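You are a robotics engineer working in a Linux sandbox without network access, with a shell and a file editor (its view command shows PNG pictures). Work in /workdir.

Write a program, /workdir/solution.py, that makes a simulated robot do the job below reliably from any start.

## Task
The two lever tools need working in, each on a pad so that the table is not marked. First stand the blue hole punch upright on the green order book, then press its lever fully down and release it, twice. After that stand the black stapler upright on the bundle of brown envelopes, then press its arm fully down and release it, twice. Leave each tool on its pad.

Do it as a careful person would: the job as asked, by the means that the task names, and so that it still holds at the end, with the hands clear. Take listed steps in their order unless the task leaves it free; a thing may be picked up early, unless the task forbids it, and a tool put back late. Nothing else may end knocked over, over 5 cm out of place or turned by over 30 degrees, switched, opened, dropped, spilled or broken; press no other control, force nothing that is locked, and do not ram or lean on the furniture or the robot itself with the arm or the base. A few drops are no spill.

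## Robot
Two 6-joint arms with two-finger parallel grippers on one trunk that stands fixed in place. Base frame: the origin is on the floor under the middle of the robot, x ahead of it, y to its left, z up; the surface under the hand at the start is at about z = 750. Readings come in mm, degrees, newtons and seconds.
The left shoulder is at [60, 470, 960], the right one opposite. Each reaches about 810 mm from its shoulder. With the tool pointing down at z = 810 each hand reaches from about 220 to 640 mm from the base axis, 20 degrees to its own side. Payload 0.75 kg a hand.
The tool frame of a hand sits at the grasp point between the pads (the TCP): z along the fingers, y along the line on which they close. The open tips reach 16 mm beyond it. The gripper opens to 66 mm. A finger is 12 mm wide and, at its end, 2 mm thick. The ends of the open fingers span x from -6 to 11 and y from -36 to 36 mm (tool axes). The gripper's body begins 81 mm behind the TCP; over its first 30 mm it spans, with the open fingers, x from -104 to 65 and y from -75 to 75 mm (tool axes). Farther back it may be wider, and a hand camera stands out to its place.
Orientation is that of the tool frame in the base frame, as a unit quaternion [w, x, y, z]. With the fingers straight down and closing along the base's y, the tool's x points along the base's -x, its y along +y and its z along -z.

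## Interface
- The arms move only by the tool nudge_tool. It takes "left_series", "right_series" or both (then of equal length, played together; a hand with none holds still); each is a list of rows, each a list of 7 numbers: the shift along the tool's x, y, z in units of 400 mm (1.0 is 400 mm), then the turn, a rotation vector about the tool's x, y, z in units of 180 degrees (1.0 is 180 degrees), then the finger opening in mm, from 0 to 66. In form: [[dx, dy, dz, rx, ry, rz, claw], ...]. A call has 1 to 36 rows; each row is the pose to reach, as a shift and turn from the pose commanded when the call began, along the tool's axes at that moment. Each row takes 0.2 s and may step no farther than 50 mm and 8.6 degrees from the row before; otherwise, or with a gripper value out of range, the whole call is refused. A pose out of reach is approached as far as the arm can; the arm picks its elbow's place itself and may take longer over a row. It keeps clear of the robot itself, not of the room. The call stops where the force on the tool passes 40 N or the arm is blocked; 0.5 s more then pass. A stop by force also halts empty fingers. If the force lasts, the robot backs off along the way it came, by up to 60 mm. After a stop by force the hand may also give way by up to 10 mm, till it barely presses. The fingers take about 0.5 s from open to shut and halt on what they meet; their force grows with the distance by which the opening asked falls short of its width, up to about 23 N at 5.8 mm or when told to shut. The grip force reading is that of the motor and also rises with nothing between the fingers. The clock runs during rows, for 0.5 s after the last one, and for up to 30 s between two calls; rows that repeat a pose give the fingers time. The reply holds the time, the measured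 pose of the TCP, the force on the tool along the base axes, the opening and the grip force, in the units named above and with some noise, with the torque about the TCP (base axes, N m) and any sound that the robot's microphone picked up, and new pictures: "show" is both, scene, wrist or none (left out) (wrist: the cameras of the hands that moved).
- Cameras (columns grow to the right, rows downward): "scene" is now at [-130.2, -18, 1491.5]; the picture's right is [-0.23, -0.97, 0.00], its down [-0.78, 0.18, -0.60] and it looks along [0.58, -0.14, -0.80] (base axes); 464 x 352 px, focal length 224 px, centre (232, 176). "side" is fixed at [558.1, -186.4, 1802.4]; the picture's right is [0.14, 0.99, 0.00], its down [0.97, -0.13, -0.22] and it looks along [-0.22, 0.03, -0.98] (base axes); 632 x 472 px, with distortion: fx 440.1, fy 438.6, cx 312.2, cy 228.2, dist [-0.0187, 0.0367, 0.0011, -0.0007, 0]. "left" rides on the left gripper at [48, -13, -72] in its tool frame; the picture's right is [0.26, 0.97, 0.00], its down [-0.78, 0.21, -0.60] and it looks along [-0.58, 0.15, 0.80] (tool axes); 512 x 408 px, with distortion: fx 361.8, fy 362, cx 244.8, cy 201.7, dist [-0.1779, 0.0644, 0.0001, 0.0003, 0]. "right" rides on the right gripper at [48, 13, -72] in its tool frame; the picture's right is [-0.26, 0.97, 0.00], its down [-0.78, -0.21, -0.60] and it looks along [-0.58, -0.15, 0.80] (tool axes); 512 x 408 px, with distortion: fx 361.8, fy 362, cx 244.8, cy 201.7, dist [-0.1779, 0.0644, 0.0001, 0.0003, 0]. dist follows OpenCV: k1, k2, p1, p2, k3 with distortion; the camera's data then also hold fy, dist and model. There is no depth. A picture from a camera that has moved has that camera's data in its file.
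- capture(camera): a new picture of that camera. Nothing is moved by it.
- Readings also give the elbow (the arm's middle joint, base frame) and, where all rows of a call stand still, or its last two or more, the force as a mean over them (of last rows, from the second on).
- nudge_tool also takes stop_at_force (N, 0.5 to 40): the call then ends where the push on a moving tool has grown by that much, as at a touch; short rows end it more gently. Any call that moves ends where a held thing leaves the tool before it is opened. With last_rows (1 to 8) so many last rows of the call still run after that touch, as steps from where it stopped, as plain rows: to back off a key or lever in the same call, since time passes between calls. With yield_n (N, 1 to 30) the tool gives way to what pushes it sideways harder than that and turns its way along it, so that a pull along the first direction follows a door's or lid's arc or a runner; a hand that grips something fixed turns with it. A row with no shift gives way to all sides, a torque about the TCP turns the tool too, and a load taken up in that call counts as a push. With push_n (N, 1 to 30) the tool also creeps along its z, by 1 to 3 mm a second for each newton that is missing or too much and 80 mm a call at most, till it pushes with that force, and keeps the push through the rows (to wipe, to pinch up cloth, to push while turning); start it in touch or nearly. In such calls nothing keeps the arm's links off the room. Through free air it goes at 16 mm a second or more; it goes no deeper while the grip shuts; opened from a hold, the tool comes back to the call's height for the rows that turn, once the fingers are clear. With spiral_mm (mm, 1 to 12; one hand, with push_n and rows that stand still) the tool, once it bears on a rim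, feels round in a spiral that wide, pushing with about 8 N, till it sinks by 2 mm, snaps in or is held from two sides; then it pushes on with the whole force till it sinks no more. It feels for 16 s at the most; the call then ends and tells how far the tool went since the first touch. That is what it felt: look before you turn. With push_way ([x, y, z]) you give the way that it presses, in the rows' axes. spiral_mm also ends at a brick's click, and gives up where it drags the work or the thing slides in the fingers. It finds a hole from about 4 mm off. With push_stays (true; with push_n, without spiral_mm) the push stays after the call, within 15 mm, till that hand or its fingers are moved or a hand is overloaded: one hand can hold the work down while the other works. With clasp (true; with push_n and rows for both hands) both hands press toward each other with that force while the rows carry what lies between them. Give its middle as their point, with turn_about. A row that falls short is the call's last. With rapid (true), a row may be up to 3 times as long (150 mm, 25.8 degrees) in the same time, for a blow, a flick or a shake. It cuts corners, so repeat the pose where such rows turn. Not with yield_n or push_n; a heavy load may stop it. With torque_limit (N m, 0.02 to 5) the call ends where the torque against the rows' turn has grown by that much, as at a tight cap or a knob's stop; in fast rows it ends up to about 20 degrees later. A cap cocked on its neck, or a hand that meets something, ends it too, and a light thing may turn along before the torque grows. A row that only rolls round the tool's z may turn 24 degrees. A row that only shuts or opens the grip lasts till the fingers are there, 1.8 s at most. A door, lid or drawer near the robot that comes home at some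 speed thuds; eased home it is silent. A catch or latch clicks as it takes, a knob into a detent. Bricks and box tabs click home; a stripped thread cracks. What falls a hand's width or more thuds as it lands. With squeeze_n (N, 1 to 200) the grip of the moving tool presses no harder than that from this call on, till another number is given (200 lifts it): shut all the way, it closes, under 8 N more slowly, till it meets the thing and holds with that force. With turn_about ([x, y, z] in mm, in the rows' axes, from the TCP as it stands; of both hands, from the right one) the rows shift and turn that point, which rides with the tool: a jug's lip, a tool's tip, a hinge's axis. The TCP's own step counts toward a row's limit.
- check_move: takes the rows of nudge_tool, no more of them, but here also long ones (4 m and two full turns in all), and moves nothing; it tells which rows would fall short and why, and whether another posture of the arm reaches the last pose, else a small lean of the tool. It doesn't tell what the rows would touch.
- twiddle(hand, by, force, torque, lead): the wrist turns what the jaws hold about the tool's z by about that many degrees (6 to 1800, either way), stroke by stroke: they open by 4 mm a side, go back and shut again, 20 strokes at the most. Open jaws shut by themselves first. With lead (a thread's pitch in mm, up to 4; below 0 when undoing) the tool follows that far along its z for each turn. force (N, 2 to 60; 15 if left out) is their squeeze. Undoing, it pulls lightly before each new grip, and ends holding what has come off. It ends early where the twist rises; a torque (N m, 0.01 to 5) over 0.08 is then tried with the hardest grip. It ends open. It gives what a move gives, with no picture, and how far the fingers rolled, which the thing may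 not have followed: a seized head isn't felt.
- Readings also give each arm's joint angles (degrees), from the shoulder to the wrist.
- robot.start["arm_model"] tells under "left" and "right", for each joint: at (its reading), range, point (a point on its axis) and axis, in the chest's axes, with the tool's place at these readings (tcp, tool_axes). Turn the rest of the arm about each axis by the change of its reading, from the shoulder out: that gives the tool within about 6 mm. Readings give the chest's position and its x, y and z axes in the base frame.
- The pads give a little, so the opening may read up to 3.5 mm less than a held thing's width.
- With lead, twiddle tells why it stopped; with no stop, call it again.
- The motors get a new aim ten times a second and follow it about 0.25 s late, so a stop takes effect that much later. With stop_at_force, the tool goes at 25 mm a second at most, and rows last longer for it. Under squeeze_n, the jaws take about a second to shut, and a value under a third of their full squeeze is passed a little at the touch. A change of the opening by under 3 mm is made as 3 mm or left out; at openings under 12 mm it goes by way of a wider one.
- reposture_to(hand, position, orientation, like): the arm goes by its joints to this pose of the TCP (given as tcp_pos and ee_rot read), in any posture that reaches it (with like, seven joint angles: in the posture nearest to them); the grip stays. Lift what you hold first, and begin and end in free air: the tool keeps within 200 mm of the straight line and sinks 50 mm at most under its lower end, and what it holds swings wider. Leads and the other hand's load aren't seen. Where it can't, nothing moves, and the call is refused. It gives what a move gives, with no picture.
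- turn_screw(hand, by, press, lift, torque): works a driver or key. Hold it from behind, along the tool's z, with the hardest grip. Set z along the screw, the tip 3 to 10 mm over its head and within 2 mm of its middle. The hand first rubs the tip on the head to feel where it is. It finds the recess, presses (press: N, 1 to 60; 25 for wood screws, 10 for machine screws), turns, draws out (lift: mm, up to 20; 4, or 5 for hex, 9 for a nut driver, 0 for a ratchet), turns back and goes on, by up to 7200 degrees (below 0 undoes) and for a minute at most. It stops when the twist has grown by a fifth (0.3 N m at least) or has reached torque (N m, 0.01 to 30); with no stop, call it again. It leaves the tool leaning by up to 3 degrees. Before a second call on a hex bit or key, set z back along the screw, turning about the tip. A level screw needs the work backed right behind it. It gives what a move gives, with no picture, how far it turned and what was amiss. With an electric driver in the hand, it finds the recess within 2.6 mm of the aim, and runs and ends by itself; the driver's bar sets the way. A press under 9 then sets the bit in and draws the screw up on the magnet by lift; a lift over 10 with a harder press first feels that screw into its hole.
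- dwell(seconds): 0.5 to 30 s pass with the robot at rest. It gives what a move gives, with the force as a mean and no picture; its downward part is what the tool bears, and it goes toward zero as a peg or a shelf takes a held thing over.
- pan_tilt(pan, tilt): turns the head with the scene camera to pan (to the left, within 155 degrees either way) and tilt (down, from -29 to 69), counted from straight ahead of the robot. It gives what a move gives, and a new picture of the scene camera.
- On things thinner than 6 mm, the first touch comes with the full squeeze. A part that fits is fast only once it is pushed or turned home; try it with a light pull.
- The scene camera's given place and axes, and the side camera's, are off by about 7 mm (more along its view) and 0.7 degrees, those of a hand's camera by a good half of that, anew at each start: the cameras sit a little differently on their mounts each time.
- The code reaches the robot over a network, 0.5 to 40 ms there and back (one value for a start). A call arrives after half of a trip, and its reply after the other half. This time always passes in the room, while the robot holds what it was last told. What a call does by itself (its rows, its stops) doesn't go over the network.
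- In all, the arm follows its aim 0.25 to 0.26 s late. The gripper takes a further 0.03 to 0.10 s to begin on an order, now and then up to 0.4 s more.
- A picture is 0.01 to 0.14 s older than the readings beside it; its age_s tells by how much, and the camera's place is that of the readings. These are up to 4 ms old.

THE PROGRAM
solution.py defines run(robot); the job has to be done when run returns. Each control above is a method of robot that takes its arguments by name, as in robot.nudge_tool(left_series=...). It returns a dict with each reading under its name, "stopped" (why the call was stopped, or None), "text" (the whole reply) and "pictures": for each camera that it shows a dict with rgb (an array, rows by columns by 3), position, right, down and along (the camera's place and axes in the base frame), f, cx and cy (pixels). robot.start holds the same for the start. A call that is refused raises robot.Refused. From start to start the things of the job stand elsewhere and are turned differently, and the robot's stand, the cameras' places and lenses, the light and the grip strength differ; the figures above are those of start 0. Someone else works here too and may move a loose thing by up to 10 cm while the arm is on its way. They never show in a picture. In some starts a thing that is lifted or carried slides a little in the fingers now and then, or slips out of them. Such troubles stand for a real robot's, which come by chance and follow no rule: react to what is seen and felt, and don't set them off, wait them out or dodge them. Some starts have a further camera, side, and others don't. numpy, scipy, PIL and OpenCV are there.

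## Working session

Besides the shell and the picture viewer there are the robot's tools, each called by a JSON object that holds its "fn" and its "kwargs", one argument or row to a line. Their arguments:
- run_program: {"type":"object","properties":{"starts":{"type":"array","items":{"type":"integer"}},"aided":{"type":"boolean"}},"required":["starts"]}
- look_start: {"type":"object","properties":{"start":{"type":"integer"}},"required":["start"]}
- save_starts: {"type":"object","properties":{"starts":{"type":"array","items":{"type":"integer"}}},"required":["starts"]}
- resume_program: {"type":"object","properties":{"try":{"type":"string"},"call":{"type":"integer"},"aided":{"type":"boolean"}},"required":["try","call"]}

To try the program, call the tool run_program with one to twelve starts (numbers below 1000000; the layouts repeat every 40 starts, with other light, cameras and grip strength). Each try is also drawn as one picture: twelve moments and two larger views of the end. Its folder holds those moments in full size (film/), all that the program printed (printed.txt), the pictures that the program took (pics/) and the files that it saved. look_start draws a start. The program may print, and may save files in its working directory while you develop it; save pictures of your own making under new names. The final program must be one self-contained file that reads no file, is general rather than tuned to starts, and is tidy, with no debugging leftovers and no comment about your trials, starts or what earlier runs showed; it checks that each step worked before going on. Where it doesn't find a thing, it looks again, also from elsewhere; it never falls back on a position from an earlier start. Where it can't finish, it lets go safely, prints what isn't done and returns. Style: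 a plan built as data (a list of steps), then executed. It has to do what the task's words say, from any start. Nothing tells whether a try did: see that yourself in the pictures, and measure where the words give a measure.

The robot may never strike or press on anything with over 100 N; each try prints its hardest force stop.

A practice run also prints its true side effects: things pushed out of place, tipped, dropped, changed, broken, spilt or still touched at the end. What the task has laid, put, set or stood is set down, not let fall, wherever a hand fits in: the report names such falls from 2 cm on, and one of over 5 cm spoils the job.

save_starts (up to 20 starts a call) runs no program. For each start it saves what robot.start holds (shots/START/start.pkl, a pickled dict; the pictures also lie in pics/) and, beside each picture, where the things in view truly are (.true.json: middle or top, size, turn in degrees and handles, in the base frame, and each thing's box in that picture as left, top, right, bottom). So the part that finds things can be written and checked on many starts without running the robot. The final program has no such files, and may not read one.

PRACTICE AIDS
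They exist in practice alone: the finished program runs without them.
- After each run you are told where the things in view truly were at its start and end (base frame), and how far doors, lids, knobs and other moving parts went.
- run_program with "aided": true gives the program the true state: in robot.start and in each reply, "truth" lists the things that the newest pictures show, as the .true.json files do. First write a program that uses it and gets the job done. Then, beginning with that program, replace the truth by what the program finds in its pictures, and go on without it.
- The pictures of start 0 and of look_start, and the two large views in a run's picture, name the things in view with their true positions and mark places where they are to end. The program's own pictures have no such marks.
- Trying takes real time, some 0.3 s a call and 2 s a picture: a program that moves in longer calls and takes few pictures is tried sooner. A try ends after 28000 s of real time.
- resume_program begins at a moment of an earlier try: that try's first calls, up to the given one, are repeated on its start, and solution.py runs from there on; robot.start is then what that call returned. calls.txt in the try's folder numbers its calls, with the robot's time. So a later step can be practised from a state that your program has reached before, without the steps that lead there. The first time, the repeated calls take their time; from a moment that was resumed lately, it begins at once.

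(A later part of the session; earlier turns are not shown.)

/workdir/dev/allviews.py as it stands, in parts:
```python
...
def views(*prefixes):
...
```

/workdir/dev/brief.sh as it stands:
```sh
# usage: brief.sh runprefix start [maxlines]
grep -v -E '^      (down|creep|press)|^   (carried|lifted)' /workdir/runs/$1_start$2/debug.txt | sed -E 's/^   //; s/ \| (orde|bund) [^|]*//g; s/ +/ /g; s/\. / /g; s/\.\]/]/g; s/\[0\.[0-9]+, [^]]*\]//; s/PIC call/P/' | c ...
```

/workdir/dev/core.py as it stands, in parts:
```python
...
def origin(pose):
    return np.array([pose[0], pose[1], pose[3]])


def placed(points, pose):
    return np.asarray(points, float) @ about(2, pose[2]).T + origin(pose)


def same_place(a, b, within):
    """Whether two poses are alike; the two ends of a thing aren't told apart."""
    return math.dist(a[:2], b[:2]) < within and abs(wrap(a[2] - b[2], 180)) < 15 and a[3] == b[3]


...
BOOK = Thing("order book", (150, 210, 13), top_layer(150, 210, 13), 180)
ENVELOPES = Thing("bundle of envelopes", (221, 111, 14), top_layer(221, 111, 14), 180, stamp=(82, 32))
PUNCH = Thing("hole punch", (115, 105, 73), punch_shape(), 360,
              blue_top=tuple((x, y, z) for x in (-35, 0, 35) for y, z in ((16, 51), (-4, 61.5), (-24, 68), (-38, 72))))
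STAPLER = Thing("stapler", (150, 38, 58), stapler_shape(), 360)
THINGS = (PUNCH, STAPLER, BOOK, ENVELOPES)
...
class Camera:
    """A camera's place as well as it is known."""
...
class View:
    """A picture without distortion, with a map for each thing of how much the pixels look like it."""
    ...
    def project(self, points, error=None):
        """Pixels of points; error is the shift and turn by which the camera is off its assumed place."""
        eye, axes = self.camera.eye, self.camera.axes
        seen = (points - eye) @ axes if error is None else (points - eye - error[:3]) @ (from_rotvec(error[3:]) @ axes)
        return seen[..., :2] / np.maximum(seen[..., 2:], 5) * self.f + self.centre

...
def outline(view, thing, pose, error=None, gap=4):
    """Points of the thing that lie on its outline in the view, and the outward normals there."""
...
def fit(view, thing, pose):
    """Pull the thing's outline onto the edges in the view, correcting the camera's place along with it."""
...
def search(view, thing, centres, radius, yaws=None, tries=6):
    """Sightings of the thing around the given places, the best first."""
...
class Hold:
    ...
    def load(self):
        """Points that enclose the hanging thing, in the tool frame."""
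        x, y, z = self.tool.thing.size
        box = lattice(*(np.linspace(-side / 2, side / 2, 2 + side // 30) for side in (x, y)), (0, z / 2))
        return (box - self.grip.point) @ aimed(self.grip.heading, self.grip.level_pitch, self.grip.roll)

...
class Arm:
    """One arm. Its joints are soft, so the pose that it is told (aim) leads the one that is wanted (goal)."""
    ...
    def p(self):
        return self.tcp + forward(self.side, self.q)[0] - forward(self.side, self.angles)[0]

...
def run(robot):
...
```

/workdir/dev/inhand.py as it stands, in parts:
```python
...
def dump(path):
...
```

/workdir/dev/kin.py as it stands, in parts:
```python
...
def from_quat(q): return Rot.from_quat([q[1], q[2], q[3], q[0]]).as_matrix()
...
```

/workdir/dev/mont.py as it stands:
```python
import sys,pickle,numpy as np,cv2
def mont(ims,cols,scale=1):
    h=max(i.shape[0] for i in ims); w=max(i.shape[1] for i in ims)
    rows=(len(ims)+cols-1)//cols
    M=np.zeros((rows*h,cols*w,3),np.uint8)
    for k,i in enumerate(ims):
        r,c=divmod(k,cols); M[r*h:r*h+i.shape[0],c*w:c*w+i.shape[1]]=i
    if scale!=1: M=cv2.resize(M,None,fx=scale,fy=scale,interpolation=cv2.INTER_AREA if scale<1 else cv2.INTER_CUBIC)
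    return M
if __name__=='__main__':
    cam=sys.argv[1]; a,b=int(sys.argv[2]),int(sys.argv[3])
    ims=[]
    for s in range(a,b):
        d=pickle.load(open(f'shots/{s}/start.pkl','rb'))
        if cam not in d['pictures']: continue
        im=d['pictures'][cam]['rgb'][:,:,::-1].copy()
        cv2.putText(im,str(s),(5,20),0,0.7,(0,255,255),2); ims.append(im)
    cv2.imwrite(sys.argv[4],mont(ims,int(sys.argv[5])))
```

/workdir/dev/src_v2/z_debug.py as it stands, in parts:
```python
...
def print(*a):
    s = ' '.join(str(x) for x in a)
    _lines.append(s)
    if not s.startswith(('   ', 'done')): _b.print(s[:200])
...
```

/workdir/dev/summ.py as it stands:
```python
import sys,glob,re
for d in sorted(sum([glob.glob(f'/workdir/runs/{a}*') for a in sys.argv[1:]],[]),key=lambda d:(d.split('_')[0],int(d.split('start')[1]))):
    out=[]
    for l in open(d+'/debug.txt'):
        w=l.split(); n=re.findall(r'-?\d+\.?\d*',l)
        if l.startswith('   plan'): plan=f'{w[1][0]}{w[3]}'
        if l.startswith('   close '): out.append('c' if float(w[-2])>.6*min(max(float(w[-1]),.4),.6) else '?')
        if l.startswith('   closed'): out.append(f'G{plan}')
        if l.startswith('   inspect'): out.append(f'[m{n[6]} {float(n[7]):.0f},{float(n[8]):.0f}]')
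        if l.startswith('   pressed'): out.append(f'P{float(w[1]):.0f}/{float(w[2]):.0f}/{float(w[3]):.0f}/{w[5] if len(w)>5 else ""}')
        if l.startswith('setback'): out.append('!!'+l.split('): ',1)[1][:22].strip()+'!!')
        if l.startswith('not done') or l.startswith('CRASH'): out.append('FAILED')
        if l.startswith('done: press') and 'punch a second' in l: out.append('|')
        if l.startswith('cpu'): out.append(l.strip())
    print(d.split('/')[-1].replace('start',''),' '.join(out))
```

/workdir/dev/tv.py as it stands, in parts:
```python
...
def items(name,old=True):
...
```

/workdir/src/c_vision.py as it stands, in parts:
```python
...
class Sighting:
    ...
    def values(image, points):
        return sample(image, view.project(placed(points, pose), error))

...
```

{"fn": "run_program", "kwargs": {
  "starts": [29,30,31,32,33,34,35,36,37,38,39,17],
  "aided": true
}}

```text
start 29: the program ran to its end; ended at 312 s after 262 calls; force stops 0; side effects: none; picture: runs/015_start29/film.png
truly, at the start (base frame, mm): hole punch middle [341.0, -265.0, 769.0], turned -43.0 degrees; order book middle [530.0, -218.0, 756.0], turned -10.0 degrees; hole punch lever middle [334.0, -273.0, 808.0], turned to -0.0 degrees (shut 0.0, open 16.0); stapler middle [388.0, 112.0, 766.0], turned 60.0 degrees; bundle of envelopes middle [626.0, 83.0, 757.0], turned -56.0 degrees; stapler arm middle [389.0, 113.0, 791.0], turned to -0.0 degrees (shut 0.0, open 9.0)
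truly, at the end (base frame, mm): hole punch middle [532.0, -217.0, 782.0], turned -99.0 degrees; order book middle [531.0, -218.0, 756.0], turned -10.0 degrees; hole punch lever middle [522.0, -216.0, 821.0], turned to -0.0 degrees (shut 0.0, open 16.0); stapler middle [625.0, 81.0, 780.0], turned 124.0 degrees; bundle of envelopes middle [625.0, 84.0, 757.0], turned -56.0 degrees; stapler arm middle [624.0, 82.0, 805.0], turned to -0.0 degrees (shut 0.0, open 9.0)
truly, parts that move: hole punch lever turns from 0 (shut) to 16 (open) degrees: -0 at the start, -0 to 16 on the way, -0 at the end; stapler arm turns from 0 (shut) to 9 (open) degrees: -0 at the start, -0 to 9 on the way, -0 at the end

start 30: the program ran to its end; ended at 248 s after 207 calls; force stops 0; side effects: none; picture: runs/015_start30/film.png
truly, at the start (base frame, mm): hole punch middle [324.0, -166.0, 769.0], turned -164.0 degrees; order book middle [608.0, -151.0, 756.0], turned 14.0 degrees; hole punch lever middle [321.0, -156.0, 808.0], turned to -0.0 degrees (shut 0.0, open 16.0); stapler middle [361.0, 218.0, 766.0], turned 47.0 degrees; bundle of envelopes middle [559.0, 142.0, 757.0], turned 6.0 degrees; stapler arm middle [362.0, 219.0, 791.0], turned to -0.0 degrees (shut 0.0, open 9.0)
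truly, at the end (base frame, mm): hole punch middle [630.0, -151.0, 782.0], turned -76.0 degrees; order book middle [609.0, -150.0, 756.0], turned 14.0 degrees; hole punch lever middle [620.0, -153.0, 821.0], turned to -0.0 degrees (shut 0.0, open 16.0); stapler middle [560.0, 139.0, 780.0], turned 6.0 degrees; bundle of envelopes middle [562.0, 141.0, 757.0], turned 6.0 degrees; stapler arm middle [561.0, 139.0, 805.0], turned to -0.0 degrees (shut 0.0, open 9.0)
truly, parts that move: hole punch lever turns from 0 (shut) to 16 (open) degrees: -0 at the start, -0 to 16 on the way, -0 at the end; stapler arm turns from 0 (shut) to 9 (open) degrees: -0 at the start, -0 to 9 on the way, -0 at the end

start 31: the program ran to its end; ended at 266 s after 225 calls; force stops 0; side effects: none; picture: runs/015_start31/film.png
truly, at the start (base frame, mm): hole punch middle [349.0, -170.0, 769.0], turned -149.0 degrees; order book middle [667.0, -176.0, 756.0], turned 85.0 degrees; hole punch lever middle [344.0, -161.0, 808.0], turned to -0.0 degrees (shut 0.0, open 16.0); stapler middle [315.0, 146.0, 766.0], turned -104.0 degrees; bundle of envelopes middle [609.0, 80.0, 757.0], turned -39.0 degrees; stapler arm middle [315.0, 145.0, 791.0], turned to -0.0 degrees (shut 0.0, open 9.0)
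truly, at the end (base frame, mm): hole punch middle [664.0, -172.0, 782.0], turned -96.0 degrees; order book middle [667.0, -176.0, 756.0], turned 85.0 degrees; hole punch lever middle [654.0, -171.0, 821.0], turned to -0.0 degrees (shut 0.0, open 16.0); stapler middle [601.0, 75.0, 780.0], turned -39.0 degrees; bundle of envelopes middle [612.0, 78.0, 757.0], turned -39.0 degrees; stapler arm middle [603.0, 74.0, 805.0], turned to -0.0 degrees (shut 0.0, open 9.0)
truly, parts that move: hole punch lever turns from 0 (shut) to 16 (open) degrees: -0 at the start, -0 to 16 on the way, -0 at the end; stapler arm turns from 0 (shut) to 9 (open) degrees: -0 at the start, -0 to 9 on the way, -0 at the end

start 32: the program ran to its end; ended at 257 s after 213 calls; force stops 0; side effects: none; picture: runs/015_start32/film.png
truly, at the start (base frame, mm): hole punch middle [269.0, -97.0, 769.0], turned 101.0 degrees; order book middle [593.0, -65.0, 756.0], turned 176.0 degrees; hole punch lever middle [279.0, -95.0, 808.0], turned to -0.0 degrees (shut 0.0, open 16.0); stapler middle [268.0, 150.0, 766.0], turned 114.0 degrees; bundle of envelopes middle [586.0, 170.0, 757.0], turned -6.0 degrees; stapler arm middle [267.0, 151.0, 791.0], turned to -0.0 degrees (shut 0.0, open 9.0); owl pouch middle [708.0, 363.0, 759.0], its own corners [[598.0, 442.0, 759.0], [591.0, 298.0, 769.0], [624.0, 274.0, 750.0], [891.0, 360.0, 762.0]], 97% lying open; tag cord middle [751.0, 20.0, 751.0]
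truly, at the end (base frame, mm): hole punch middle [592.0, -51.0, 782.0], turned -4.0 degrees; order book middle [594.0, -64.0, 756.0], turned 176.0 degrees; hole punch lever middle [591.0, -62.0, 821.0], turned to -0.0 degrees (shut 0.0, open 16.0); stapler middle [594.0, 174.0, 780.0], turned -6.0 degrees; bundle of envelopes middle [590.0, 168.0, 757.0], turned -6.0 degrees; stapler arm middle [595.0, 173.0, 805.0], turned to -0.0 degrees (shut 0.0, open 9.0)
truly, parts that move: hole punch lever turns from 0 (shut) to 16 (open) degrees: -0 at the start, -0 to 16 on the way, -0 at the end; stapler arm turns from 0 (shut) to 9 (open) degrees: -0 at the start, -0 to 9 on the way, -0 at the end

start 33: the program ran to its end; ended at 362 s after 295 calls; force stops 0; side effects: none; picture: runs/015_start33/film.png
truly, at the start (base frame, mm): hole punch middle [393.0, -231.0, 769.0], turned -163.0 degrees; order book middle [607.0, -203.0, 756.0], turned 65.0 degrees; hole punch lever middle [390.0, -221.0, 808.0], turned to -0.0 degrees (shut 0.0, open 16.0); stapler middle [395.0, 189.0, 766.0], turned -86.0 degrees; bundle of envelopes middle [595.0, 83.0, 757.0], turned -68.0 degrees; stapler arm middle [395.0, 188.0, 791.0], turned to -0.0 degrees (shut 0.0, open 9.0); wave pouch middle [622.0, -431.0, 759.0], its own corners [[505.0, -360.0, 762.0], [509.0, -506.0, 766.0], [552.0, -527.0, 762.0], [806.0, -418.0, 762.0]], 96% lying open
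truly, at the end (base frame, mm): hole punch middle [609.0, -204.0, 782.0], turned -115.0 degrees; order book middle [608.0, -203.0, 756.0], turned 65.0 degrees; hole punch lever middle [599.0, -199.0, 821.0], turned to -0.0 degrees (shut 0.0, open 16.0); stapler middle [599.0, 77.0, 780.0], turned -69.0 degrees; bundle of envelopes middle [597.0, 81.0, 757.0], turned -68.0 degrees; stapler arm middle [599.0, 75.0, 805.0], turned to -0.0 degrees (shut 0.0, open 9.0)
truly, parts that move: hole punch lever turns from 0 (shut) to 16 (open) degrees: -0 at the start, -0 to 16 on the way, -0 at the end; stapler arm turns from 0 (shut) to 9 (open) degrees: -0 at the start, -0 to 9 on the way, -0 at the end
setback (stand the stapler on the envelopes): stopped in row 4 (left hand): the held thing left the tool; the commanded pose is now the measured one
setback (stand the stapler on the envelopes): stopped in row 3 (left hand): the held thing left the tool; the commanded pose is now the measured one

start 34: the program ran to its end; ended at 267 s after 227 calls; force stops 0; side effects: none; picture: runs/015_start34/film.png
truly, at the start (base frame, mm): hole punch middle [357.0, -366.0, 769.0], turned -55.0 degrees; order book middle [560.0, -228.0, 756.0], turned 86.0 degrees; hole punch lever middle [348.0, -372.0, 808.0], turned to -0.0 degrees (shut 0.0, open 16.0); stapler middle [400.0, -25.0, 766.0], turned 131.0 degrees; bundle of envelopes middle [583.0, 27.0, 757.0], turned -70.0 degrees; stapler arm middle [399.0, -24.0, 791.0], turned to -0.0 degrees (shut 0.0, open 9.0); wave pouch middle [622.0, -481.0, 759.0], its own corners [[505.0, -410.0, 762.0], [509.0, -556.0, 766.0], [552.0, -577.0, 762.0], [806.0, -468.0, 762.0]], 96% lying open
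truly, at the end (base frame, mm): hole punch middle [546.0, -219.0, 782.0], turned -89.0 degrees; order book middle [561.0, -228.0, 756.0], turned 85.0 degrees; hole punch lever middle [536.0, -219.0, 821.0], turned to -0.0 degrees (shut 0.0, open 16.0); stapler middle [577.0, 34.0, 780.0], turned 127.0 degrees; bundle of envelopes middle [584.0, 26.0, 757.0], turned -70.0 degrees; stapler arm middle [576.0, 35.0, 805.0], turned to -0.0 degrees (shut 0.0, open 9.0)
truly, parts that move: hole punch lever turns from 0 (shut) to 16 (open) degrees: -0 at the start, -0 to 16 on the way, -0 at the end; stapler arm turns from 0 (shut) to 9 (open) degrees: -0 at the start, -0 to 9 on the way, -0 at the end

start 35: the program ran to its end; ended at 251 s after 206 calls; force stops 0; side effects: none; picture: runs/015_start35/film.png
truly, at the start (base frame, mm): hole punch middle [306.0, -298.0, 769.0], turned 24.0 degrees; order book middle [603.0, -152.0, 756.0], turned 55.0 degrees; hole punch lever middle [310.0, -308.0, 808.0], turned to -0.0 degrees (shut 0.0, open 16.0); stapler middle [301.0, 312.0, 766.0], turned 114.0 degrees; bundle of envelopes middle [542.0, 143.0, 757.0], turned -175.0 degrees; stapler arm middle [300.0, 313.0, 791.0], turned to -0.0 degrees (shut 0.0, open 9.0); wave pouch middle [622.0, -381.0, 759.0], its own corners [[505.0, -310.0, 762.0], [509.0, -456.0, 766.0], [552.0, -477.0, 762.0], [806.0, -368.0, 762.0]], 96% lying open
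truly, at the end (base frame, mm): hole punch middle [607.0, -143.0, 782.0], turned -36.0 degrees; order book middle [604.0, -151.0, 756.0], turned 55.0 degrees; hole punch lever middle [601.0, -151.0, 821.0], turned to -0.0 degrees (shut 0.0, open 16.0); stapler middle [537.0, 140.0, 780.0], turned -174.0 degrees; bundle of envelopes middle [541.0, 143.0, 757.0], turned -175.0 degrees; stapler arm middle [535.0, 139.0, 805.0], turned to -0.0 degrees (shut 0.0, open 9.0)
truly, parts that move: hole punch lever turns from 0 (shut) to 16 (open) degrees: -0 at the start, -0 to 16 on the way, -0 at the end; stapler arm turns from 0 (shut) to 9 (open) degrees: -0 at the start, -0 to 9 on the way, -0 at the end

start 36: the program ran to its end; ended at 266 s after 222 calls; force stops 0; side effects: none; picture: runs/015_start36/film.png
truly, at the start (base frame, mm): hole punch middle [389.0, -141.0, 769.0], turned -133.0 degrees; order book middle [583.0, -113.0, 756.0], turned 0.0 degrees; hole punch lever middle [381.0, -134.0, 808.0], turned to -0.0 degrees (shut 0.0, open 16.0); stapler middle [411.0, 123.0, 766.0], turned 142.0 degrees; bundle of envelopes middle [622.0, 178.0, 757.0], turned -15.0 degrees; stapler arm middle [410.0, 124.0, 791.0], turned to -0.0 degrees (shut 0.0, open 9.0)
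truly, at the end (base frame, mm): hole punch middle [609.0, -115.0, 782.0], turned -88.0 degrees; order book middle [608.0, -114.0, 756.0], turned -1.0 degrees; hole punch lever middle [598.0, -116.0, 821.0], turned to -0.0 degrees (shut 0.0, open 16.0); stapler middle [625.0, 169.0, 780.0], turned 164.0 degrees; bundle of envelopes middle [622.0, 177.0, 757.0], turned -15.0 degrees; stapler arm middle [623.0, 169.0, 805.0], turned to -0.0 degrees (shut 0.0, open 9.0)
truly, parts that move: hole punch lever turns from 0 (shut) to 16 (open) degrees: -0 at the start, -0 to 16 on the way, -0 at the end; stapler arm turns from 0 (shut) to 9 (open) degrees: -0 at the start, -0 to 9 on the way, -0 at the end

start 37: the program ran to its end; ended at 375 s after 304 calls; force stops 0; side effects: none; picture: runs/015_start37/film.png
truly, at the start (base frame, mm): hole punch middle [277.0, -184.0, 769.0], turned -163.0 degrees; order book middle [608.0, -254.0, 756.0], turned 104.0 degrees; hole punch lever middle [274.0, -174.0, 808.0], turned to -0.0 degrees (shut 0.0, open 16.0); stapler middle [373.0, -15.0, 766.0], turned 161.0 degrees; bundle of envelopes middle [590.0, 29.0, 757.0], turned -109.0 degrees; stapler arm middle [372.0, -15.0, 791.0], turned to -0.0 degrees (shut 0.0, open 9.0); wave pouch middle [622.0, -481.0, 759.0], its own corners [[505.0, -410.0, 762.0], [509.0, -556.0, 766.0], [552.0, -577.0, 762.0], [806.0, -468.0, 762.0]], 96% lying open
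truly, at the end (base frame, mm): hole punch middle [609.0, -255.0, 782.0], turned -79.0 degrees; order book middle [609.0, -254.0, 756.0], turned 104.0 degrees; hole punch lever middle [599.0, -257.0, 821.0], turned to -0.0 degrees (shut 0.0, open 16.0); stapler middle [586.0, 29.0, 780.0], turned 108.0 degrees; bundle of envelopes middle [589.0, 30.0, 757.0], turned -110.0 degrees; stapler arm middle [585.0, 31.0, 805.0], turned to -0.0 degrees (shut 0.0, open 9.0)
truly, parts that move: hole punch lever turns from 0 (shut) to 16 (open) degrees: -0 at the start, -0 to 16 on the way, -0 at the end; stapler arm turns from 0 (shut) to 9 (open) degrees: -0 at the start, -0 to 9 on the way, -0 at the end
setback (stand the hole punch on the order book): the fingers missed the hole punch

start 38: the program ran to its end; ended at 455 s after 297 calls; force stops 0; side effects: none; picture: runs/015_start38/film.png
truly, at the start (base frame, mm): hole punch middle [270.0, -148.0, 769.0], turned 8.0 degrees; order book middle [513.0, -111.0, 756.0], turned -91.0 degrees; hole punch lever middle [271.0, -158.0, 808.0], turned to -0.0 degrees (shut 0.0, open 16.0); stapler middle [316.0, 29.0, 766.0], turned -127.0 degrees; bundle of envelopes middle [520.0, 125.0, 757.0], turned 163.0 degrees; stapler arm middle [315.0, 28.0, 791.0], turned to -0.0 degrees (shut 0.0, open 9.0)
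truly, at the end (base frame, mm): hole punch middle [495.0, -104.0, 782.0], turned 0.0 degrees; order book middle [514.0, -111.0, 756.0], turned -91.0 degrees; hole punch lever middle [496.0, -115.0, 821.0], turned to -0.0 degrees (shut 0.0, open 16.0); stapler middle [524.0, 124.0, 780.0], turned -17.0 degrees; bundle of envelopes middle [523.0, 123.0, 757.0], turned 163.0 degrees; stapler arm middle [526.0, 124.0, 805.0], turned to -0.0 degrees (shut 0.0, open 9.0)
truly, parts that move: hole punch lever turns from 0 (shut) to 16 (open) degrees: -0 at the start, -0 to 16 on the way, -0 at the end; stapler arm turns from 0 (shut) to 9 (open) degrees: -0 at the start, -0 to 9 on the way, -0 at the end
setback (stand the hole punch on the order book): the fingers met something on their way
setback (stand the hole punch on the order book): the hole punch isn't where it was

start 39: the program ran to its end; ended at 264 s after 216 calls; force stops 0; side effects: none; picture: runs/015_start39/film.png
truly, at the start (base frame, mm): hole punch middle [294.0, -210.0, 769.0], turned -28.0 degrees; order book middle [616.0, -194.0, 756.0], turned 65.0 degrees; hole punch lever middle [289.0, -219.0, 808.0], turned to -0.0 degrees (shut 0.0, open 16.0); stapler middle [428.0, 33.0, 766.0], turned 62.0 degrees; bundle of envelopes middle [624.0, 111.0, 757.0], turned 1.0 degrees; stapler arm middle [429.0, 34.0, 791.0], turned to -0.0 degrees (shut 0.0, open 9.0)
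truly, at the end (base frame, mm): hole punch middle [629.0, -183.0, 782.0], turned -109.0 degrees; order book middle [617.0, -193.0, 756.0], turned 65.0 degrees; hole punch lever middle [619.0, -179.0, 821.0], turned to -0.0 degrees (shut 0.0, open 16.0); stapler middle [622.0, 111.0, 780.0], turned 173.0 degrees; bundle of envelopes middle [623.0, 111.0, 757.0], turned 1.0 degrees; stapler arm middle [621.0, 111.0, 805.0], turned to -0.0 degrees (shut 0.0, open 9.0)
truly, parts that move: hole punch lever turns from 0 (shut) to 16 (open) degrees: -0 at the start, -0 to 16 on the way, -0 at the end; stapler arm turns from 0 (shut) to 9 (open) degrees: -0 at the start, -0 to 9 on the way, -0 at the end

start 17: the program ran to its end; ended at 233 s after 196 calls; force stops 0; side effects: none; picture: runs/015_start17/film.png
truly, at the start (base frame, mm): hole punch middle [455.0, 151.0, 769.0], turned 97.0 degrees; order book middle [660.0, 332.0, 756.0], turned 150.0 degrees; hole punch lever middle [466.0, 153.0, 808.0], turned to -0.0 degrees (shut 0.0, open 16.0); stapler middle [246.0, 387.0, 766.0], turned 169.0 degrees; bundle of envelopes middle [406.0, 496.0, 757.0], turned 54.0 degrees; stapler arm middle [245.0, 387.0, 791.0], turned to -0.0 degrees (shut 0.0, open 9.0); owl pouch middle [315.0, 687.0, 759.0], its own corners [[180.0, 665.0, 759.0], [278.0, 558.0, 769.0], [318.0, 564.0, 750.0], [446.0, 814.0, 762.0]], 97% lying open; toothbrush middle [534.0, 611.0, 758.0], turned 115.0 degrees; tag cord middle [557.0, 618.0, 751.0]; tag cord middle [587.0, 492.0, 753.0]; tag cord middle [587.0, 475.0, 751.0]; tag cord middle [590.0, 573.0, 758.0]; tag cord middle [600.0, 505.0, 754.0]; tag cord middle [602.0, 505.0, 752.0]; tag cord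 middle [604.0, 522.0, 755.0]
truly, at the end (base frame, mm): hole punch middle [673.0, 326.0, 782.0], turned 155.0 degrees; order book middle [662.0, 332.0, 756.0], turned 150.0 degrees; hole punch lever middle [678.0, 335.0, 821.0], turned to -0.0 degrees (shut 0.0, open 16.0); stapler middle [406.0, 493.0, 780.0], turned -127.0 degrees; bundle of envelopes middle [407.0, 496.0, 757.0], turned 54.0 degrees; stapler arm middle [405.0, 492.0, 805.0], turned to -0.0 degrees (shut 0.0, open 9.0); owl pouch middle [315.0, 687.0, 759.0], its own corners [[180.0, 665.0, 759.0], [278.0, 558.0, 769.0], [318.0, 564.0, 750.0], [446.0, 814.0, 762.0]], 97% lying open; toothbrush middle [534.0, 611.0, 758.0], turned 115.0 degrees; tag cord middle [587.0, 492.0, 753.0]; tag cord middle [587.0, 475.0, 751.0]; tag cord middle [557.0, 618.0, 751.0]; tag cord middle [590.0, 573.0, 758.0]; tag cord middle [596.0, 533.0, 752.0]
truly, parts that move: hole punch lever turns from 0 (shut) to 16 (open) degrees: -0 at the start, -0 to 16 on the way, -0 at the end; stapler arm turns from 0 (shut) to 9 (open) degrees: -0 at the start, -0 to 9 on the way, -0 at the end
```

```bash
cd /workdir/dev; python summ.py 015; echo; sh brief.sh 015 38 1 75 | grep -v -E "^glance|^survey (stap|bund|order)" | cut -c1-120
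```

```text
015_17 c Gl33 [m-1 13,-7] P21/-13/18/24 P20/-13/18/25 | c Gl90 [m35 -2,0] P13/-10/15/25 P10/-11/15/26 cpu 32
015_29 c Gr44 [m-1 20,15] c Gr17 [m22 -0,1] P20/-19/20/29 P20/-19/20/29 | ? ? Gl40 [m32 3,-3] P12/-10/12/16 P14/-10/12/15 cpu 30
015_30 c Gr54 [m5 18,-2] P20/-15/18/26 P19/-14/18/24 | c Gl65 [m35 -1,-0] P9/-12/13/24 P15/-13/13/25 cpu 27
015_31 c Gr44 [m16 5,-1] P20/-13/18/23 P20/-13/18/23 | ? ? Gl55 [m29 -8,-2] P15/-12/12/19 P11/-13/14/20 cpu 27
015_32 c Gr44 [m16 0,13] P20/-17/19/27 P19/-17/19/26 | c Gl65 [m29 2,7] P15/-12/13/25 P11/-12/13/25 cpu 27
015_33 ? ? Gr24 [m11 0,-6] P18/-13/19/27 P19/-12/19/27 | ? c Gl47 !!stopped in row 4 (left!! ? ? Gl55 !!stopped in row 3 (left!! c Gl40 [m33 2,-2] P16/-16/12/22 P16/-15/12/22 cpu 48
015_34 c Gr44 [m8 -11,6] P18/-17/20/30 P20/-17/20/32 | ? ? Gl47 [m18 -3,5] P13/-14/13/24 P16/-14/13/16 cpu 27
015_35 c Gr24 [m12 4,7] P18/-11/18/25 P19/-11/20/28 | c Gl65 [m31 -3,-4] P15/-12/14/25 P14/-12/12/24 cpu 26
015_36 c Gr33 [m3 18,-4] P20/-18/18/25 P22/-19/18/26 | c Gl40 [m28 6,-6] P12/-14/12/15 P15/-14/13/15 cpu 27
015_37 c Gr64 !!the fingers missed the!! ? ? Gr33 [m10 4,-4] P21/-18/20/30 P16/-18/20/30 | c Gl40 [m-10 5,-3] ? c Gl32 [m-1 1,0] P16/-11/12/14 P16/-11/12/13 cpu 47
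015_38 ? !!the fingers met someth!! !!the hole punch isn't w!! c Gr33 [m12 -15,11] P19/-16/18/29 P19/-16/18/30 | c Gl75 [m35 0,-0] P8/-13/12/25 P12/-13/14/28 cpu 142
015_39 c Gr24 [m0 11,8] P19/-17/18/27 P20/-16/18/25 | c Gl47 [m28 2,1] P10/-12/13/16 P17/-12/13/17 cpu 26

P 5 8.2 ['scene'] hole 270,-148,769 8 t0| stap 316,29,766 -127 t0
survey hole punch [ 265 -150 9 750] 0.74 0.72
done: find the tools and the pads
P 9 ['right'] hole 270,-148,769 8 t0| stap 316,29,766 -127 t0
look order book [ 508 -108 92 750] 0.8  0.79
P 12 ['right'] hole 270,-148,769 8 t0| stap 316,29,766 -127 t0
look hole punch [ 269 -145 9 750] 0.76  1.0
P 15 ['right'] hole 270,-148,769 8 t0| stap 316,29,766 -127 t0
look hole punch [ 271 -146 9 750] 0.74  0.99
plan right 90 17 90 [ 512 -111 360 763] -0.6 [ 23 35 137 102 71 -81] [ 17 48 88 92 68 -45] z [13 14 29 29 29 29 29]
P 22 ['right'] hole 316,-201,769 4 t0| stap 316,29,766 -127 t0
close 42 [-6 25 33] -0.0 0.66
P 27 ['right'] hole 301,-202,769 -3 t0| stap 316,29,766 -127 t0
look hole punch [ 306 -199 -2 750] 0.81  0.68
plan right 90 17 90 [ 512 -111 360 763] -0.6 [ 23 35 137 102 71 -81] [ 17 48 88 92 68 -45] z [13 14 29 29 29 29 29]
!! call 28 reposture_to 43.6 ['heard: thud'] 
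setback (stand the hole punch on the order book): the fingers met something on their way
P 37 55.2 ['scene'] hole 252,-515,896 -2 t46| stap 316,29,766 -127 t0
survey hole punch
P 40 67.9 ['scene'] hole 117,-669,942 -62 t49| stap 316,29,766 -127 t0
survey hole punch
P 41 73.0 ['scene'] hole 117,-670,944 -62 t49| stap 316,29,766 -127 t0
survey hole punch
P 42 78.0 ['scene'] hole 117,-670,945 -62 t49| stap 316,29,766 -127 t0
survey hole punch
P 49 ['left'] hole 257,-511,899 -1 t45| stap 316,29,766 -127 t0
survey hole punch
P 52 ['left'] hole 257,-511,898 0 t45| stap 316,29,766 -127 t0
survey hole punch
P 55 ['left'] hole 257,-511,898 0 t45| stap 316,29,766 -127 t0
survey hole punch
P 58 ['left'] hole 257,-510,897 0 t45| stap 316,29,766 -127 t0
survey hole punch
P 65 ['right'] hole 264,-475,939 -1 t36| stap 316,29,766 -127 t0
survey hole punch [ 305 -467 -180 750] 0.48 0.82
P 68 ['right'] hole 317,-405,797 161 t8| stap 316,29,766 -127 t0
look hole punch [ 310 -414 163 750] 0.45  0.77
look hole punch [ 310 -414 163 750] 0.45  0.77
plan right 90 17 90 [ 513 -111 270 763] 0.2 [ 41 45 104 -32 100 -107] [ 58 43 101 -108 60 -126] z [13 13 13 13 13 28 29 
P 72 ['right'] hole 335,-360,797 146 t8| stap 316,29,766 -127 t0
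look hole punch [ 326 -364 148 750] 0.46  0.77
look hole punch [ 326 -364 148 750] 0.46  0.77
plan right 111 24 -85 [ 513 -111 269 763] 1.8 [ 46 44 97 -30 99 75] [ 50 38 115 -144 54 79] z [13 13 13 13 15 23 27 29 2
P 76 ['right'] hole 310,-378,842 -58 t65| stap 316,29,766 -127 t0
look hole punch [ 276 -413 31 750] 0.27  0.76
look hole punch [ 286 -421 121 750] 0.3  0.83
P 79 ['right'] hole 325,-379,843 18 t65| stap 316,29,766 -127 t0
look hole punch [ 366 -415 -163 750] 0.33  0.82
look hole punch [ 366 -415 17 750] 0.35  0.76
setback (stand the hole punch on the order book): the hole punch isn't where it was
P 82 164.5 ['scene'] hole 250,-517,894 1 t45| stap 316,29,766 -127 t0
survey hole punch
P 85 177.4 ['scene'] hole 116,-670,941 -58 t48| stap 316,29,766 -127 t0
survey hole punch
P 86 182.3 ['scene'] hole 116,-670,942 -58 t48| stap 316,29,766 -127 t0
survey hole punch
P 87 186.9 ['scene'] hole 116,-670,943 -58 t48| stap 316,29,766 -127 t0
survey hole punch
P 94 ['left'] hole 256,-516,896 3 t45| stap 316,29,766 -127 t0
survey hole punch
P 97 ['left'] hole 256,-516,896 3 t45| stap 316,29,766 -127 t0
survey hole punch
P 100 ['left'] hole 256,-516,896 3 t45| stap 316,29,766 -127 t0
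survey hole punch
```

```bash
cd /workdir/dev; sh brief.sh 015 38 76 130 | grep -E "^P|!!|setback|plan|close|set " | cut -c1-100 | head -24; python - <<'E'
from replay import *
L=pickle.load(open('../runs/015_start38/log.pkl','rb'))
for i in range(15,38):
    n,kw,r=L[i]
    if 'clock' in r:
        R=from_quat(r['right_ee_rot']); print(i,n[:6],r['clock'],np.round(r['right_tcp_pos']),'z',R[:,2].round(1),'y',R[:,1].round(1),r['right_gripper_width'],np.round(r['right_force']),r.get('heard',''))
ims=[]
for i in (22,27,37,68):
    pic=list(L[i][2]['pictures'].values())[0]['rgb'][...,::-1]; ims.append(cv2.resize(pic,(400,320)))
cv2.imwrite('/tmp/a.png',mont(ims,4))
E
```

```text
P 103 ['left'] hole 256,-516,895 4 t45| stap 316,29,766 -127 t0
!! call 106 reposture_to 237.8 ['heard: thud'] 
P 109 ['right'] hole 346,-486,769 41 t0| stap 316,29,766 -127 t0
P 112 ['right'] hole 346,-486,769 41 t0| stap 316,29,766 -127 t0
plan right 90 33 90 [ 512 -110 359 763] 0.5 [-21 42 94 23 97 -71] [ 17 48 88 92 68 -45] z [26 13 13 
P 119 ['right'] hole 346,-486,769 41 t0| stap 316,29,766 -127 t0
close 42 [ 1 -2 -0] 0.62 0.54
closed 13.7 [-0.9 1.8 3.8]
P 132 272.9 ['scene'] hole 415,-288,788 19 t5| stap 316,29,766 -127 t0
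P 134 277.5 ['scene'] hole 493,-107,799 0 t0| stap 316,29,766 -127 t0
set [ 512.4 -139.8 830.1] [0.3 2.6 7.1] 10.0 9.2
P 149 ['right'] hole 494,-105,782 0 t0| stap 316,29,766 -127 t0
P 152 ['right'] hole 494,-105,782 0 t0| stap 316,29,766 -127 t0
!! call 169 nudge_tool 313.9 ['heard: thud'] 
P 178 ['right'] hole 494,-105,782 0 t0| stap 316,29,766 -127 t0
!! call 195 nudge_tool 340.9 ['heard: thud'] 
P 206 ['left'] hole 495,-104,782 0 t0| stap 316,29,766 -127 t0
P 209 ['left'] hole 495,-104,782 0 t0| stap 316,29,766 -127 t0
P 212 ['left'] hole 495,-104,782 0 t0| stap 316,29,766 -127 t0
plan left 0 75 0 [522 128 343 764] -0.2 [-54 41 82 -18 54 83] [-38 43 68 7 54 -25] z [20 33 40 40 40
P 218 ['left'] hole 495,-104,782 0 t0| stap 316,29,766 -127 t0
close 42 [2 1 0] 0.66 0.57
closed 32.8 [-2.6 0.9 -1.6]
P 231 381.0 ['scene'] hole 495,-104,782 0 t0| stap 367,55,807 -99 t1
16 repost 29.6 [ 283. -239.  842.] z [-0.1  0.9 -0.3] y [-0.1  0.3  1. ] 66.1 [-9. -1.  9.] 
17 nudge_ 31.1 [ 284. -239.  842.] z [-0.1  1.  -0.3] y [-0.1  0.3  1. ] 54.0 [-5.  0.  8.] 
18 nudge_ 32.1 [ 283. -233.  840.] z [-0.1  1.  -0.3] y [-0.1  0.3  1. ] 54.0 [-5. -3.  7.] 
19 nudge_ 33.0 [ 281. -226.  838.] z [-0.1  1.  -0.3] y [-0.1  0.3  1. ] 54.0 [-8. -3.  8.] 
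20 nudge_ 33.9 [ 280. -218.  834.] z [-0.1  1.  -0.3] y [-0.1  0.3  1. ] 54.0 [-8. -4.  9.] 
21 dwell 34.9 [ 280. -218.  834.] z [-0.1  1.  -0.3] y [-0.1  0.3  1. ] 54.0 [-7. -2.  9.] 
23 nudge_ 36.2 [ 280. -241.  841.] z [-0.2  0.9 -0.3] y [-0.1  0.3  1. ] 54.0 [  8.   3. -14.] 
24 repost 38.4 [ 243. -234.  886.] z [-0.2  0.6 -0.8] y [-0.2  0.7  0.6] 54.0 [10.  3. -7.] 
25 nudge_ 39.9 [ 242. -234.  886.] z [-0.2  0.6 -0.8] y [-0.2  0.7  0.6] 66.1 [ 5.  2. -8.] 
26 dwell 40.9 [ 242. -234.  887.] z [-0.2  0.6 -0.8] y [-0.2  0.7  0.6] 66.1 [ 6.  2. -6.] 
28 repost 43.6 [ 276. -238.  846.] z [-0.2  0.9 -0.3] y [-0.1  0.3  1. ] 64.4 [-16.  -3.  18.] thud
29 nudge_ 44.9 [ 278. -238.  845.] z [-0.2  1.  -0.3] y [-0.1  0.3  1. ] 53.1 [-13.  -3.  16.] 
30 nudge_ 45.8 [ 282. -233.  843.] z [-0.2  1.  -0.3] y [-0.1  0.3  1. ] 52.9 [-10. -11.  18.] 
31 nudge_ 46.7 [ 284. -227.  839.] z [-0.1  1.  -0.3] y [-0.1  0.3  1. ] 53.3 [ -9. -11.  17.] 
32 nudge_ 47.7 [ 285. -222.  839.] z [-0.1  1.  -0.3] y [-0.1  0.3  1. ] 52.7 [ -9. -16.  20.] 
33 nudge_ 49.4 [ 287. -277.  854.] z [-0.2  1.  -0.3] y [-0.1  0.3  1. ] 54.0 [  5.   6. -10.] 
34 repost 51.2 [ 435. -347. 1199.] z [ 0.4  0.6 -0.7] y [-0.7  0.7  0.2] 54.5 [  2.  -0. -12.] 
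35 repost 53.0 [ 190. -473. 1022.] z [ 0.3 -0.  -0.9] y [-0.  1. -0.] 54.4 [9. 2. 3.] 
36 repost 54.2 [ 202. -474.  969.] z [-0. -0. -1.] y [-0.  1. -0.] 54.4 [-2. -2.  4.] 
37 pan_ti 55.2 [ 202. -474.  968.] z [-0. -0. -1.] y [-0.  1. -0.] 54.4 [-1. -1.  4.] 
```

View /tmp/a.png

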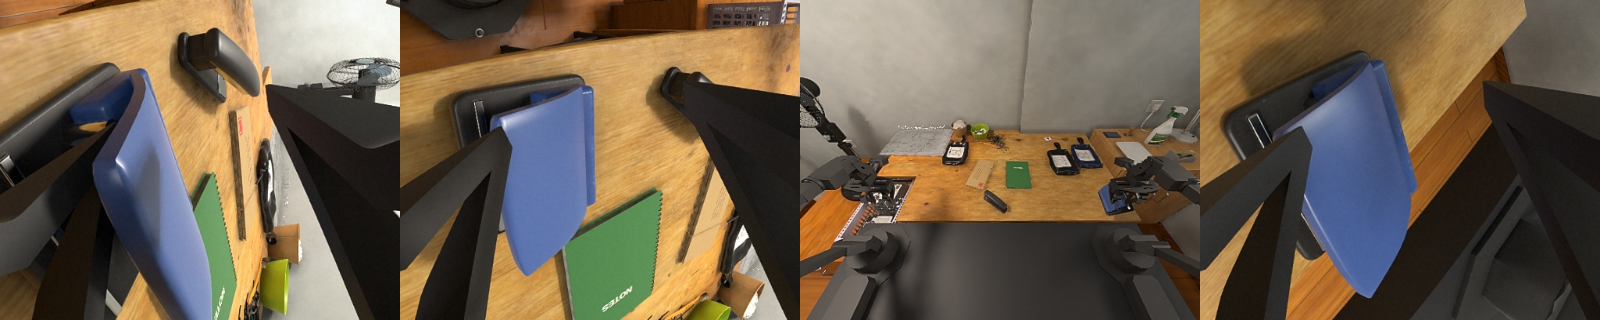

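```bash
cd /workdir/dev; sh brief.sh 015 37 1 200 | grep -E "^P|!!|setback|plan|close|set |inspect|^look" | grep -v "thud" | cut -c1-110 | sed -n '5,24p;32,60p'; echo; sh brief.sh 015 33 1 200 | grep -E "^P|!!|setback|plan|close|set |inspect" | cut -c1-110 | sed -n '22,50p'
```

```text
look hole punch [ 276 -180 -163 750] 0.74  1.0
P 17 ['right'] hole 277,-184,769 -163 t0| stap 373,-15,766 161 t0
look hole punch [ 273 -182 -163 750] 0.6  0.91
plan right 90 64 90 [ 599 -250 284 763] 2.2 [ 66 31 98 -18 72 -122] [ 27 36 117 -164 50 -97] z [13 13 13 13 29
P 24 ['right'] hole 277,-184,769 -163 t0| stap 373,-15,766 161 t0
close 42 [-1 5 -0] 0.32 0.44
closed 0.0 [ 0.5 -0.9 -0.2]
setback (stand the hole punch on the order book): the fingers missed the hole punch
P 38 57.0 ['scene'] hole 300,-260,769 -164 t0| stap 373,-15,766 161 t0
P 43 ['right'] hole 300,-260,769 -164 t0| stap 373,-15,766 161 t0
look hole punch [ 289 -260 -163 750] 0.67  0.94
plan right 69 33 85 [ 598 -251 284 763] 1.3 [ 59 46 86 -23 101 -115] [ 39 40 108 -124 56 -121] z [13 13 13 24 
P 50 ['right'] hole 300,-260,769 -164 t0| stap 373,-15,766 161 t0
close 42 [ 0 -1 -1] 0.34 0.62
P 55 ['right'] hole 300,-260,769 -164 t0| stap 373,-15,766 161 t0
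look hole punch [ 291 -260 -163 750] 0.68  0.97
plan right 69 33 85 [ 598 -252 284 763] 1.3 [ 59 46 86 -23 101 -115] [ 38 40 109 -124 56 -121] z [13 13 13 24 
P 62 ['right'] hole 300,-260,769 -164 t0| stap 373,-15,766 161 t0
close 42 [4 4 0] 0.27 0.61
closed 15.2 [ 1.1 -2.8 2.6]
look hole punch [ 607 -255 -78 763] 0.69  0.79
P 122 ['right'] hole 609,-255,782 -79 t0| stap 373,-15,766 161 t0
look hole punch [ 606 -256 -79 763] 0.74  0.78
P 151 ['left'] hole 609,-255,782 -79 t0| stap 373,-15,766 161 t0
look bundle of envelopes [586 36 68 750] 0.44  0.77
P 154 ['left'] hole 609,-255,782 -79 t0| stap 373,-15,766 161 t0
look stapler [375 -19 161 750] 0.59  1.0
P 157 ['left'] hole 609,-255,782 -79 t0| stap 373,-15,766 161 t0
look stapler [369 -11 161 750] 0.84  0.86
plan left 180 40 0 [585 31 117 764] 6.4 [ -69 44 91 -101 -37 65] [ -33 53 63 127 -29 -110] z [20 20 20 40 40 4
P 165 ['left'] hole 609,-255,782 -79 t0| stap 373,-15,766 161 t0
close 42 [-7 8 2] 0.51 0.42
closed 33.6 [ 2 -0.7 1.7]
P 178 230.7 ['scene'] hole 609,-255,782 -79 t0| stap 441,117,792 141 t3
P 180 234.8 ['scene'] hole 609,-255,782 -79 t0| stap 588,25,807 116 t3
set [586.3 32.8 807.2] [ 2.5 -0.5 7.2] 6.6 33.2
P 196 ['left'] hole 609,-255,782 -79 t0| stap 591,26,780 116 t0
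look stapler [593 27 116 764] 0.79  1.0
inspect [586 31 71 750] 0 0 margin -10 off [ 5 -3 44 14]
P 200 ['left'] hole 609,-255,782 -79 t0| stap 591,26,780 116 t0
look stapler [591 27 116 764] 0.77  0.96
plan left 180 32 0 [586 30 109 764] 5.6 [-32 56 66 -83 27 101] [-30 55 64 -75 35 96] z [40 40]
P 207 ['left'] hole 609,-255,782 -79 t0| stap 591,26,780 116 t0
close 42 [0 1 1] 0.24 0.43
P 212 ['left'] hole 609,-255,782 -79 t0| stap 591,26,780 116 t0
look stapler [591 27 116 764] 0.78  1.0
plan left 180 32 0 [587 29 108 764] 5.7 [-32 57 66 -83 27 101] [-30 55 63 -74 36 95] z [40 40]
P 219 ['left'] hole 609,-255,782 -79 t0| stap 591,26,780 116 t0
close 42 [1 1 1] 0.25 0.4

P 119 ['left'] hole 609,-204,782 -115 t0| stap 395,189,766 -86 t0
P 122 ['left'] hole 609,-204,782 -115 t0| stap 395,189,766 -86 t0
P 125 ['left'] hole 609,-204,782 -115 t0| stap 395,189,766 -86 t0
plan left 180 47 0 [590 89 112 764] 0.7 [-23 29 119 -78 39 130] [-28 50 65 -45 39 69] z [20 20 33 40 40 40]
P 133 ['left'] hole 609,-204,782 -115 t0| stap 395,189,766 -86 t0
close 42 [-2 43 2] 0.03 0.15
P 138 ['left'] hole 609,-204,782 -115 t0| stap 395,189,766 -86 t0
plan left 0 47 180 [595 87 300 764] 1.2 [-24 29 119 -79 38 -49] [ -30 50 66 -40 32 -121] z [20 20 33 40 40 40]
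P 145 ['left'] hole 609,-204,782 -115 t0| stap 395,189,766 -86 t0
close 42 [ 3 -1 1] 0.62 0.89
closed 34.9 [0.4 0.1 0.7]
!! call 156 nudge_tool 188.4 [] stopped in row 4 (left hand): the held thing left the tool; the commanded pose
setback (stand the stapler on the envelopes): stopped in row 4 (left hand): the held thing left the tool; the 
P 160 194.7 ['scene'] hole 609,-204,782 -115 t0| stap 396,189,766 -87 t0
P 165 ['left'] hole 609,-204,782 -115 t0| stap 396,189,766 -87 t0
plan left 0 55 0 [594 85 308 764] 0.6 [-27 27 117 -63 34 113] [-32 51 60 -18 37 31] z [20 20 40 40 40 40]
P 172 ['left'] hole 609,-204,782 -115 t0| stap 396,189,766 -87 t0
close 42 [ 0 2 -2] 0.2 0.52
P 177 ['left'] hole 609,-204,782 -115 t0| stap 396,189,766 -87 t0
plan left 0 55 0 [594 85 308 764] 0.6 [-27 27 117 -63 34 113] [-32 51 60 -18 37 31] z [20 20 40 40 40 40]
P 184 ['left'] hole 609,-204,782 -115 t0| stap 396,189,766 -87 t0
close 42 [-0 1 -2] 0.22 0.55
closed 34.8 [0.8 0.1 0.3]
!! call 195 nudge_tool 239.2 [] stopped in row 3 (left hand): the held thing left the tool; the commanded pose
setback (stand the stapler on the envelopes): stopped in row 3 (left hand): the held thing left the tool; the 
P 199 245.5 ['scene'] hole 609,-204,782 -115 t0| stap 398,192,766 -86 t0
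P 205 ['left'] hole 609,-204,782 -115 t0| stap 398,192,766 -86 t0
plan left 0 40 180 [593 85 293 764] 1.0 [-21 31 120 -89 44 -38] [-27 51 67 -60 35 -97] z [20 20 40 40 40 40]
P 212 ['left'] hole 609,-204,782 -115 t0| stap 398,192,766 -86 t0
```

```bash
cd /workdir/dev; grep -E "look stapler|survey stapler|closed|lifted" ../runs/015_start33/debug.txt | cut -c1-110; cat > showclose.py <<'E'
# rerun the job's pictures through the Scene and draw the close-in views with a low match
import sys; sys.path.insert(0,'/workdir/dev')
import core, types, pickle, glob, re
from core import *
from mont import mont
np.set_printoptions(suppress=True,linewidth=200,precision=1)
class Replay:
    """feeds the recorded replies back; the program is deterministic given them"""
    class Refused(Exception): pass
    def __init__(s,L): s.L=L; s.i=0; s.start=L[0][2]
    def __getattr__(s,name):
        def call(**kw):
            s.i+=1
            if s.i>=len(s.L) or s.L[s.i][0]!=name: raise StopIteration
            if isinstance(s.L[s.i][2],str): raise s.Refused(s.L[s.i][2])
            return s.L[s.i][2]
        return call
def one(d):
    cv2.setNumThreads(1); L=pickle.load(open(d+'/log.pkl','rb')); rb=Replay(L); out=[]; core.print=lambda *a:None
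    view0=Arm.view
    def view(self,scene):
        v=view0(self,scene); out.append(dict(run=d.split('/')[-1],i=rb.i,caller=sys._getframe(1).f_code.co_name,pic=L[rb.i][2]['pictures'][self.side],camera=v.camera,arm=types.SimpleNamespace(p=self.p,R=self.R,width=self.width),poses={t.name:p.copy() for t,p in scene.poses.items()},truth={t['name']:t for t in L[rb.i][2].get('truth') or []},thing=getattr(sys._getframe(1).f_locals.get('thing'),'name',None))); return v
    Arm.view=view
    try: run(rb)
    except (StopIteration,RuntimeError): pass
    Arm.view=view0
    for o in out: o['camera']=dict(vars(o['camera']))
    return d,out,rb.i,len(L)
if __name__=='__main__':
    import multiprocessing as mp
    ds=sorted(d for a in sys.argv[1:] for d in glob.glob(f'/workdir/runs/{a}*'))
    with mp.Pool(2) as P:
        for d,out,i,n in P.imap_unordered(one,ds):
            pickle.dump(out,open(d+'/views.pkl','wb'))
            if i<n-1: print(d,'diverged at',i,n)
E
export OMP_NUM_THREADS=1 OPENBLAS_NUM_THREADS=1; time python showclose.py 014 015
```

```text
   survey stapler [401. 195. -86. 750.] 0.84 1.0
   closed 10.2 [ 1.5 -0.7  4.1]
   lifted 8.9 [ 0.4 -1.5  0.7]
   look stapler [399. 190. -86. 750.] 0.85 [0.85, 0.5, 0.5, 0.29, 0.21, 0.85] 1.0
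   look stapler [395. 193.  92. 750.] 0.63 [0.63, 0.48, 0.48, 0.48, 0.04, 0.48] 1.0
   look stapler [386. 192. -86. 750.] 0.56 [0.56, 0.56, 0.46, 0.45, 0.4, 0.39] 0.76
   closed 34.9 [0.4 0.1 0.7]
   survey stapler [397. 192. -87. 750.] 0.84 1.0
   look stapler [395. 192. -86. 750.] 0.56 [0.56, 0.41, 0.41, 0.4, 0.04, 0.56] 0.8
   look stapler [395. 192. -86. 750.] 0.58 [0.58, 0.42, 0.42, 0.1, 0.05, 0.58] 0.79
   closed 34.8 [0.8 0.1 0.3]
   survey stapler [399. 195. -86. 750.] 0.81 1.0
   look stapler [399. 194. -86. 750.] 0.55 [0.61, 0.55, 0.55, 0.04, 0.03, 0.55] 1.0
   closed 34.9 [ 1.  -0.6  1.3]
   lifted 34.9 [-1.7 -0.6  0.3]
   look stapler [596.  81. -68. 764.] 0.84 [0.84, 0.45, 0.45, 0.17, 0.16, 0.84] 1.0
   look stapler [596.  80. -67. 764.] 0.65 [0.65, 0.5, 0.5, 0.5, 0.37, 0.65] 1.0
   look stapler [598.  78. -67. 764.] 0.67 [0.67, 0.5, 0.5, 0.41, 0.36, 0.67] 1.0
   survey stapler [611.  81. -69. 750.] 0.82 1.0
real	6m31.450s
user	10m40.566s
sys	0m11.543s
```

```bash
cd /workdir/dev; cat > vs.py <<'E'
import sys; sys.path.insert(0,'/workdir/dev')
from core import *
import pickle,glob,types
from mont import mont
np.set_printoptions(suppress=True,linewidth=200,precision=1)
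BY={t.name:t for t in THINGS}; ZC={PUNCH:19,STAPLER:16,BOOK:6,ENVELOPES:7}
def truepose(T,th):
    t=T[th.name]; z=t['centre'][2]-ZC[th]
    return np.array([*t['centre'][:2],t['yaw'],750. if z<756 else 750.+(13 if th is PUNCH else 14)])
def allviews(*pre):
    for f in sorted(f for a in pre for f in glob.glob(f'/workdir/runs/{a}*/views.pkl')): yield from pickle.load(open(f,'rb'))
def mk(o): return View(o['pic'],lambda:Camera(**o['camera']),o['arm'])
def draw(v,th,ss,text='',size=(350,285),ev=False):
    src=np.repeat(v.evidence[th][...,None]*255,3,2) if ev else 255*(v.rgb[...,::-1]/255)**.7
    im=(src*(.65+.35*v.clear[...,None])).astype(np.uint8)
    for s,col in zip(ss,((255,0,255),(0,255,0))):
        X,n=outline(v,th,s.pose,s.error)
        for u in np.clip(v.project(placed(X,s.pose),s.error),-1e4,1e4): cv2.circle(im,(int(round(u[0])),int(round(u[1]))),1,col,-1)
    im=cv2.resize(im,size,interpolation=cv2.INTER_AREA)[::-1,::-1].copy(); cv2.putText(im,text,(3,14),0,.5,(0,255,255),1); return im
E
cat > /tmp/t.py <<'E'
sys_path=__import__('sys').path.insert(0,'/workdir/dev')
from vs import *
ims=[]
for o in allviews('014','015'):
    th=BY.get(o['thing'])
    if o['caller']=='close_in' and th.name in o['truth'] and same_place(truepose(o['truth'],th),o['poses'][th.name],20):
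        v=mk(o); s=fit(v,th,o['poses'][th.name])
        if s.match<.33 and o['run']+th.name not in [x[0] for x in ims]: ims.append((o['run']+th.name,draw(v,th,[s],f"{o['run'][9:]} {o['i']} {s.match:.2f}"),draw(v,th,[s],ev=True)))
    if o['run']=='015_start33' and o['i']==125:
        v=mk(o); S=search(v,th,[origin(o['poses'][th.name])],40,tries=4); ims.append(('x',draw(v,th,S[:2]),draw(v,th,S[:2],ev=True)))
print(len(ims)); cv2.imwrite('/tmp/a.png',mont([i for x in ims[:10] for i in x[1:]],4))
E
python /tmp/t.py
```

```text
11
```

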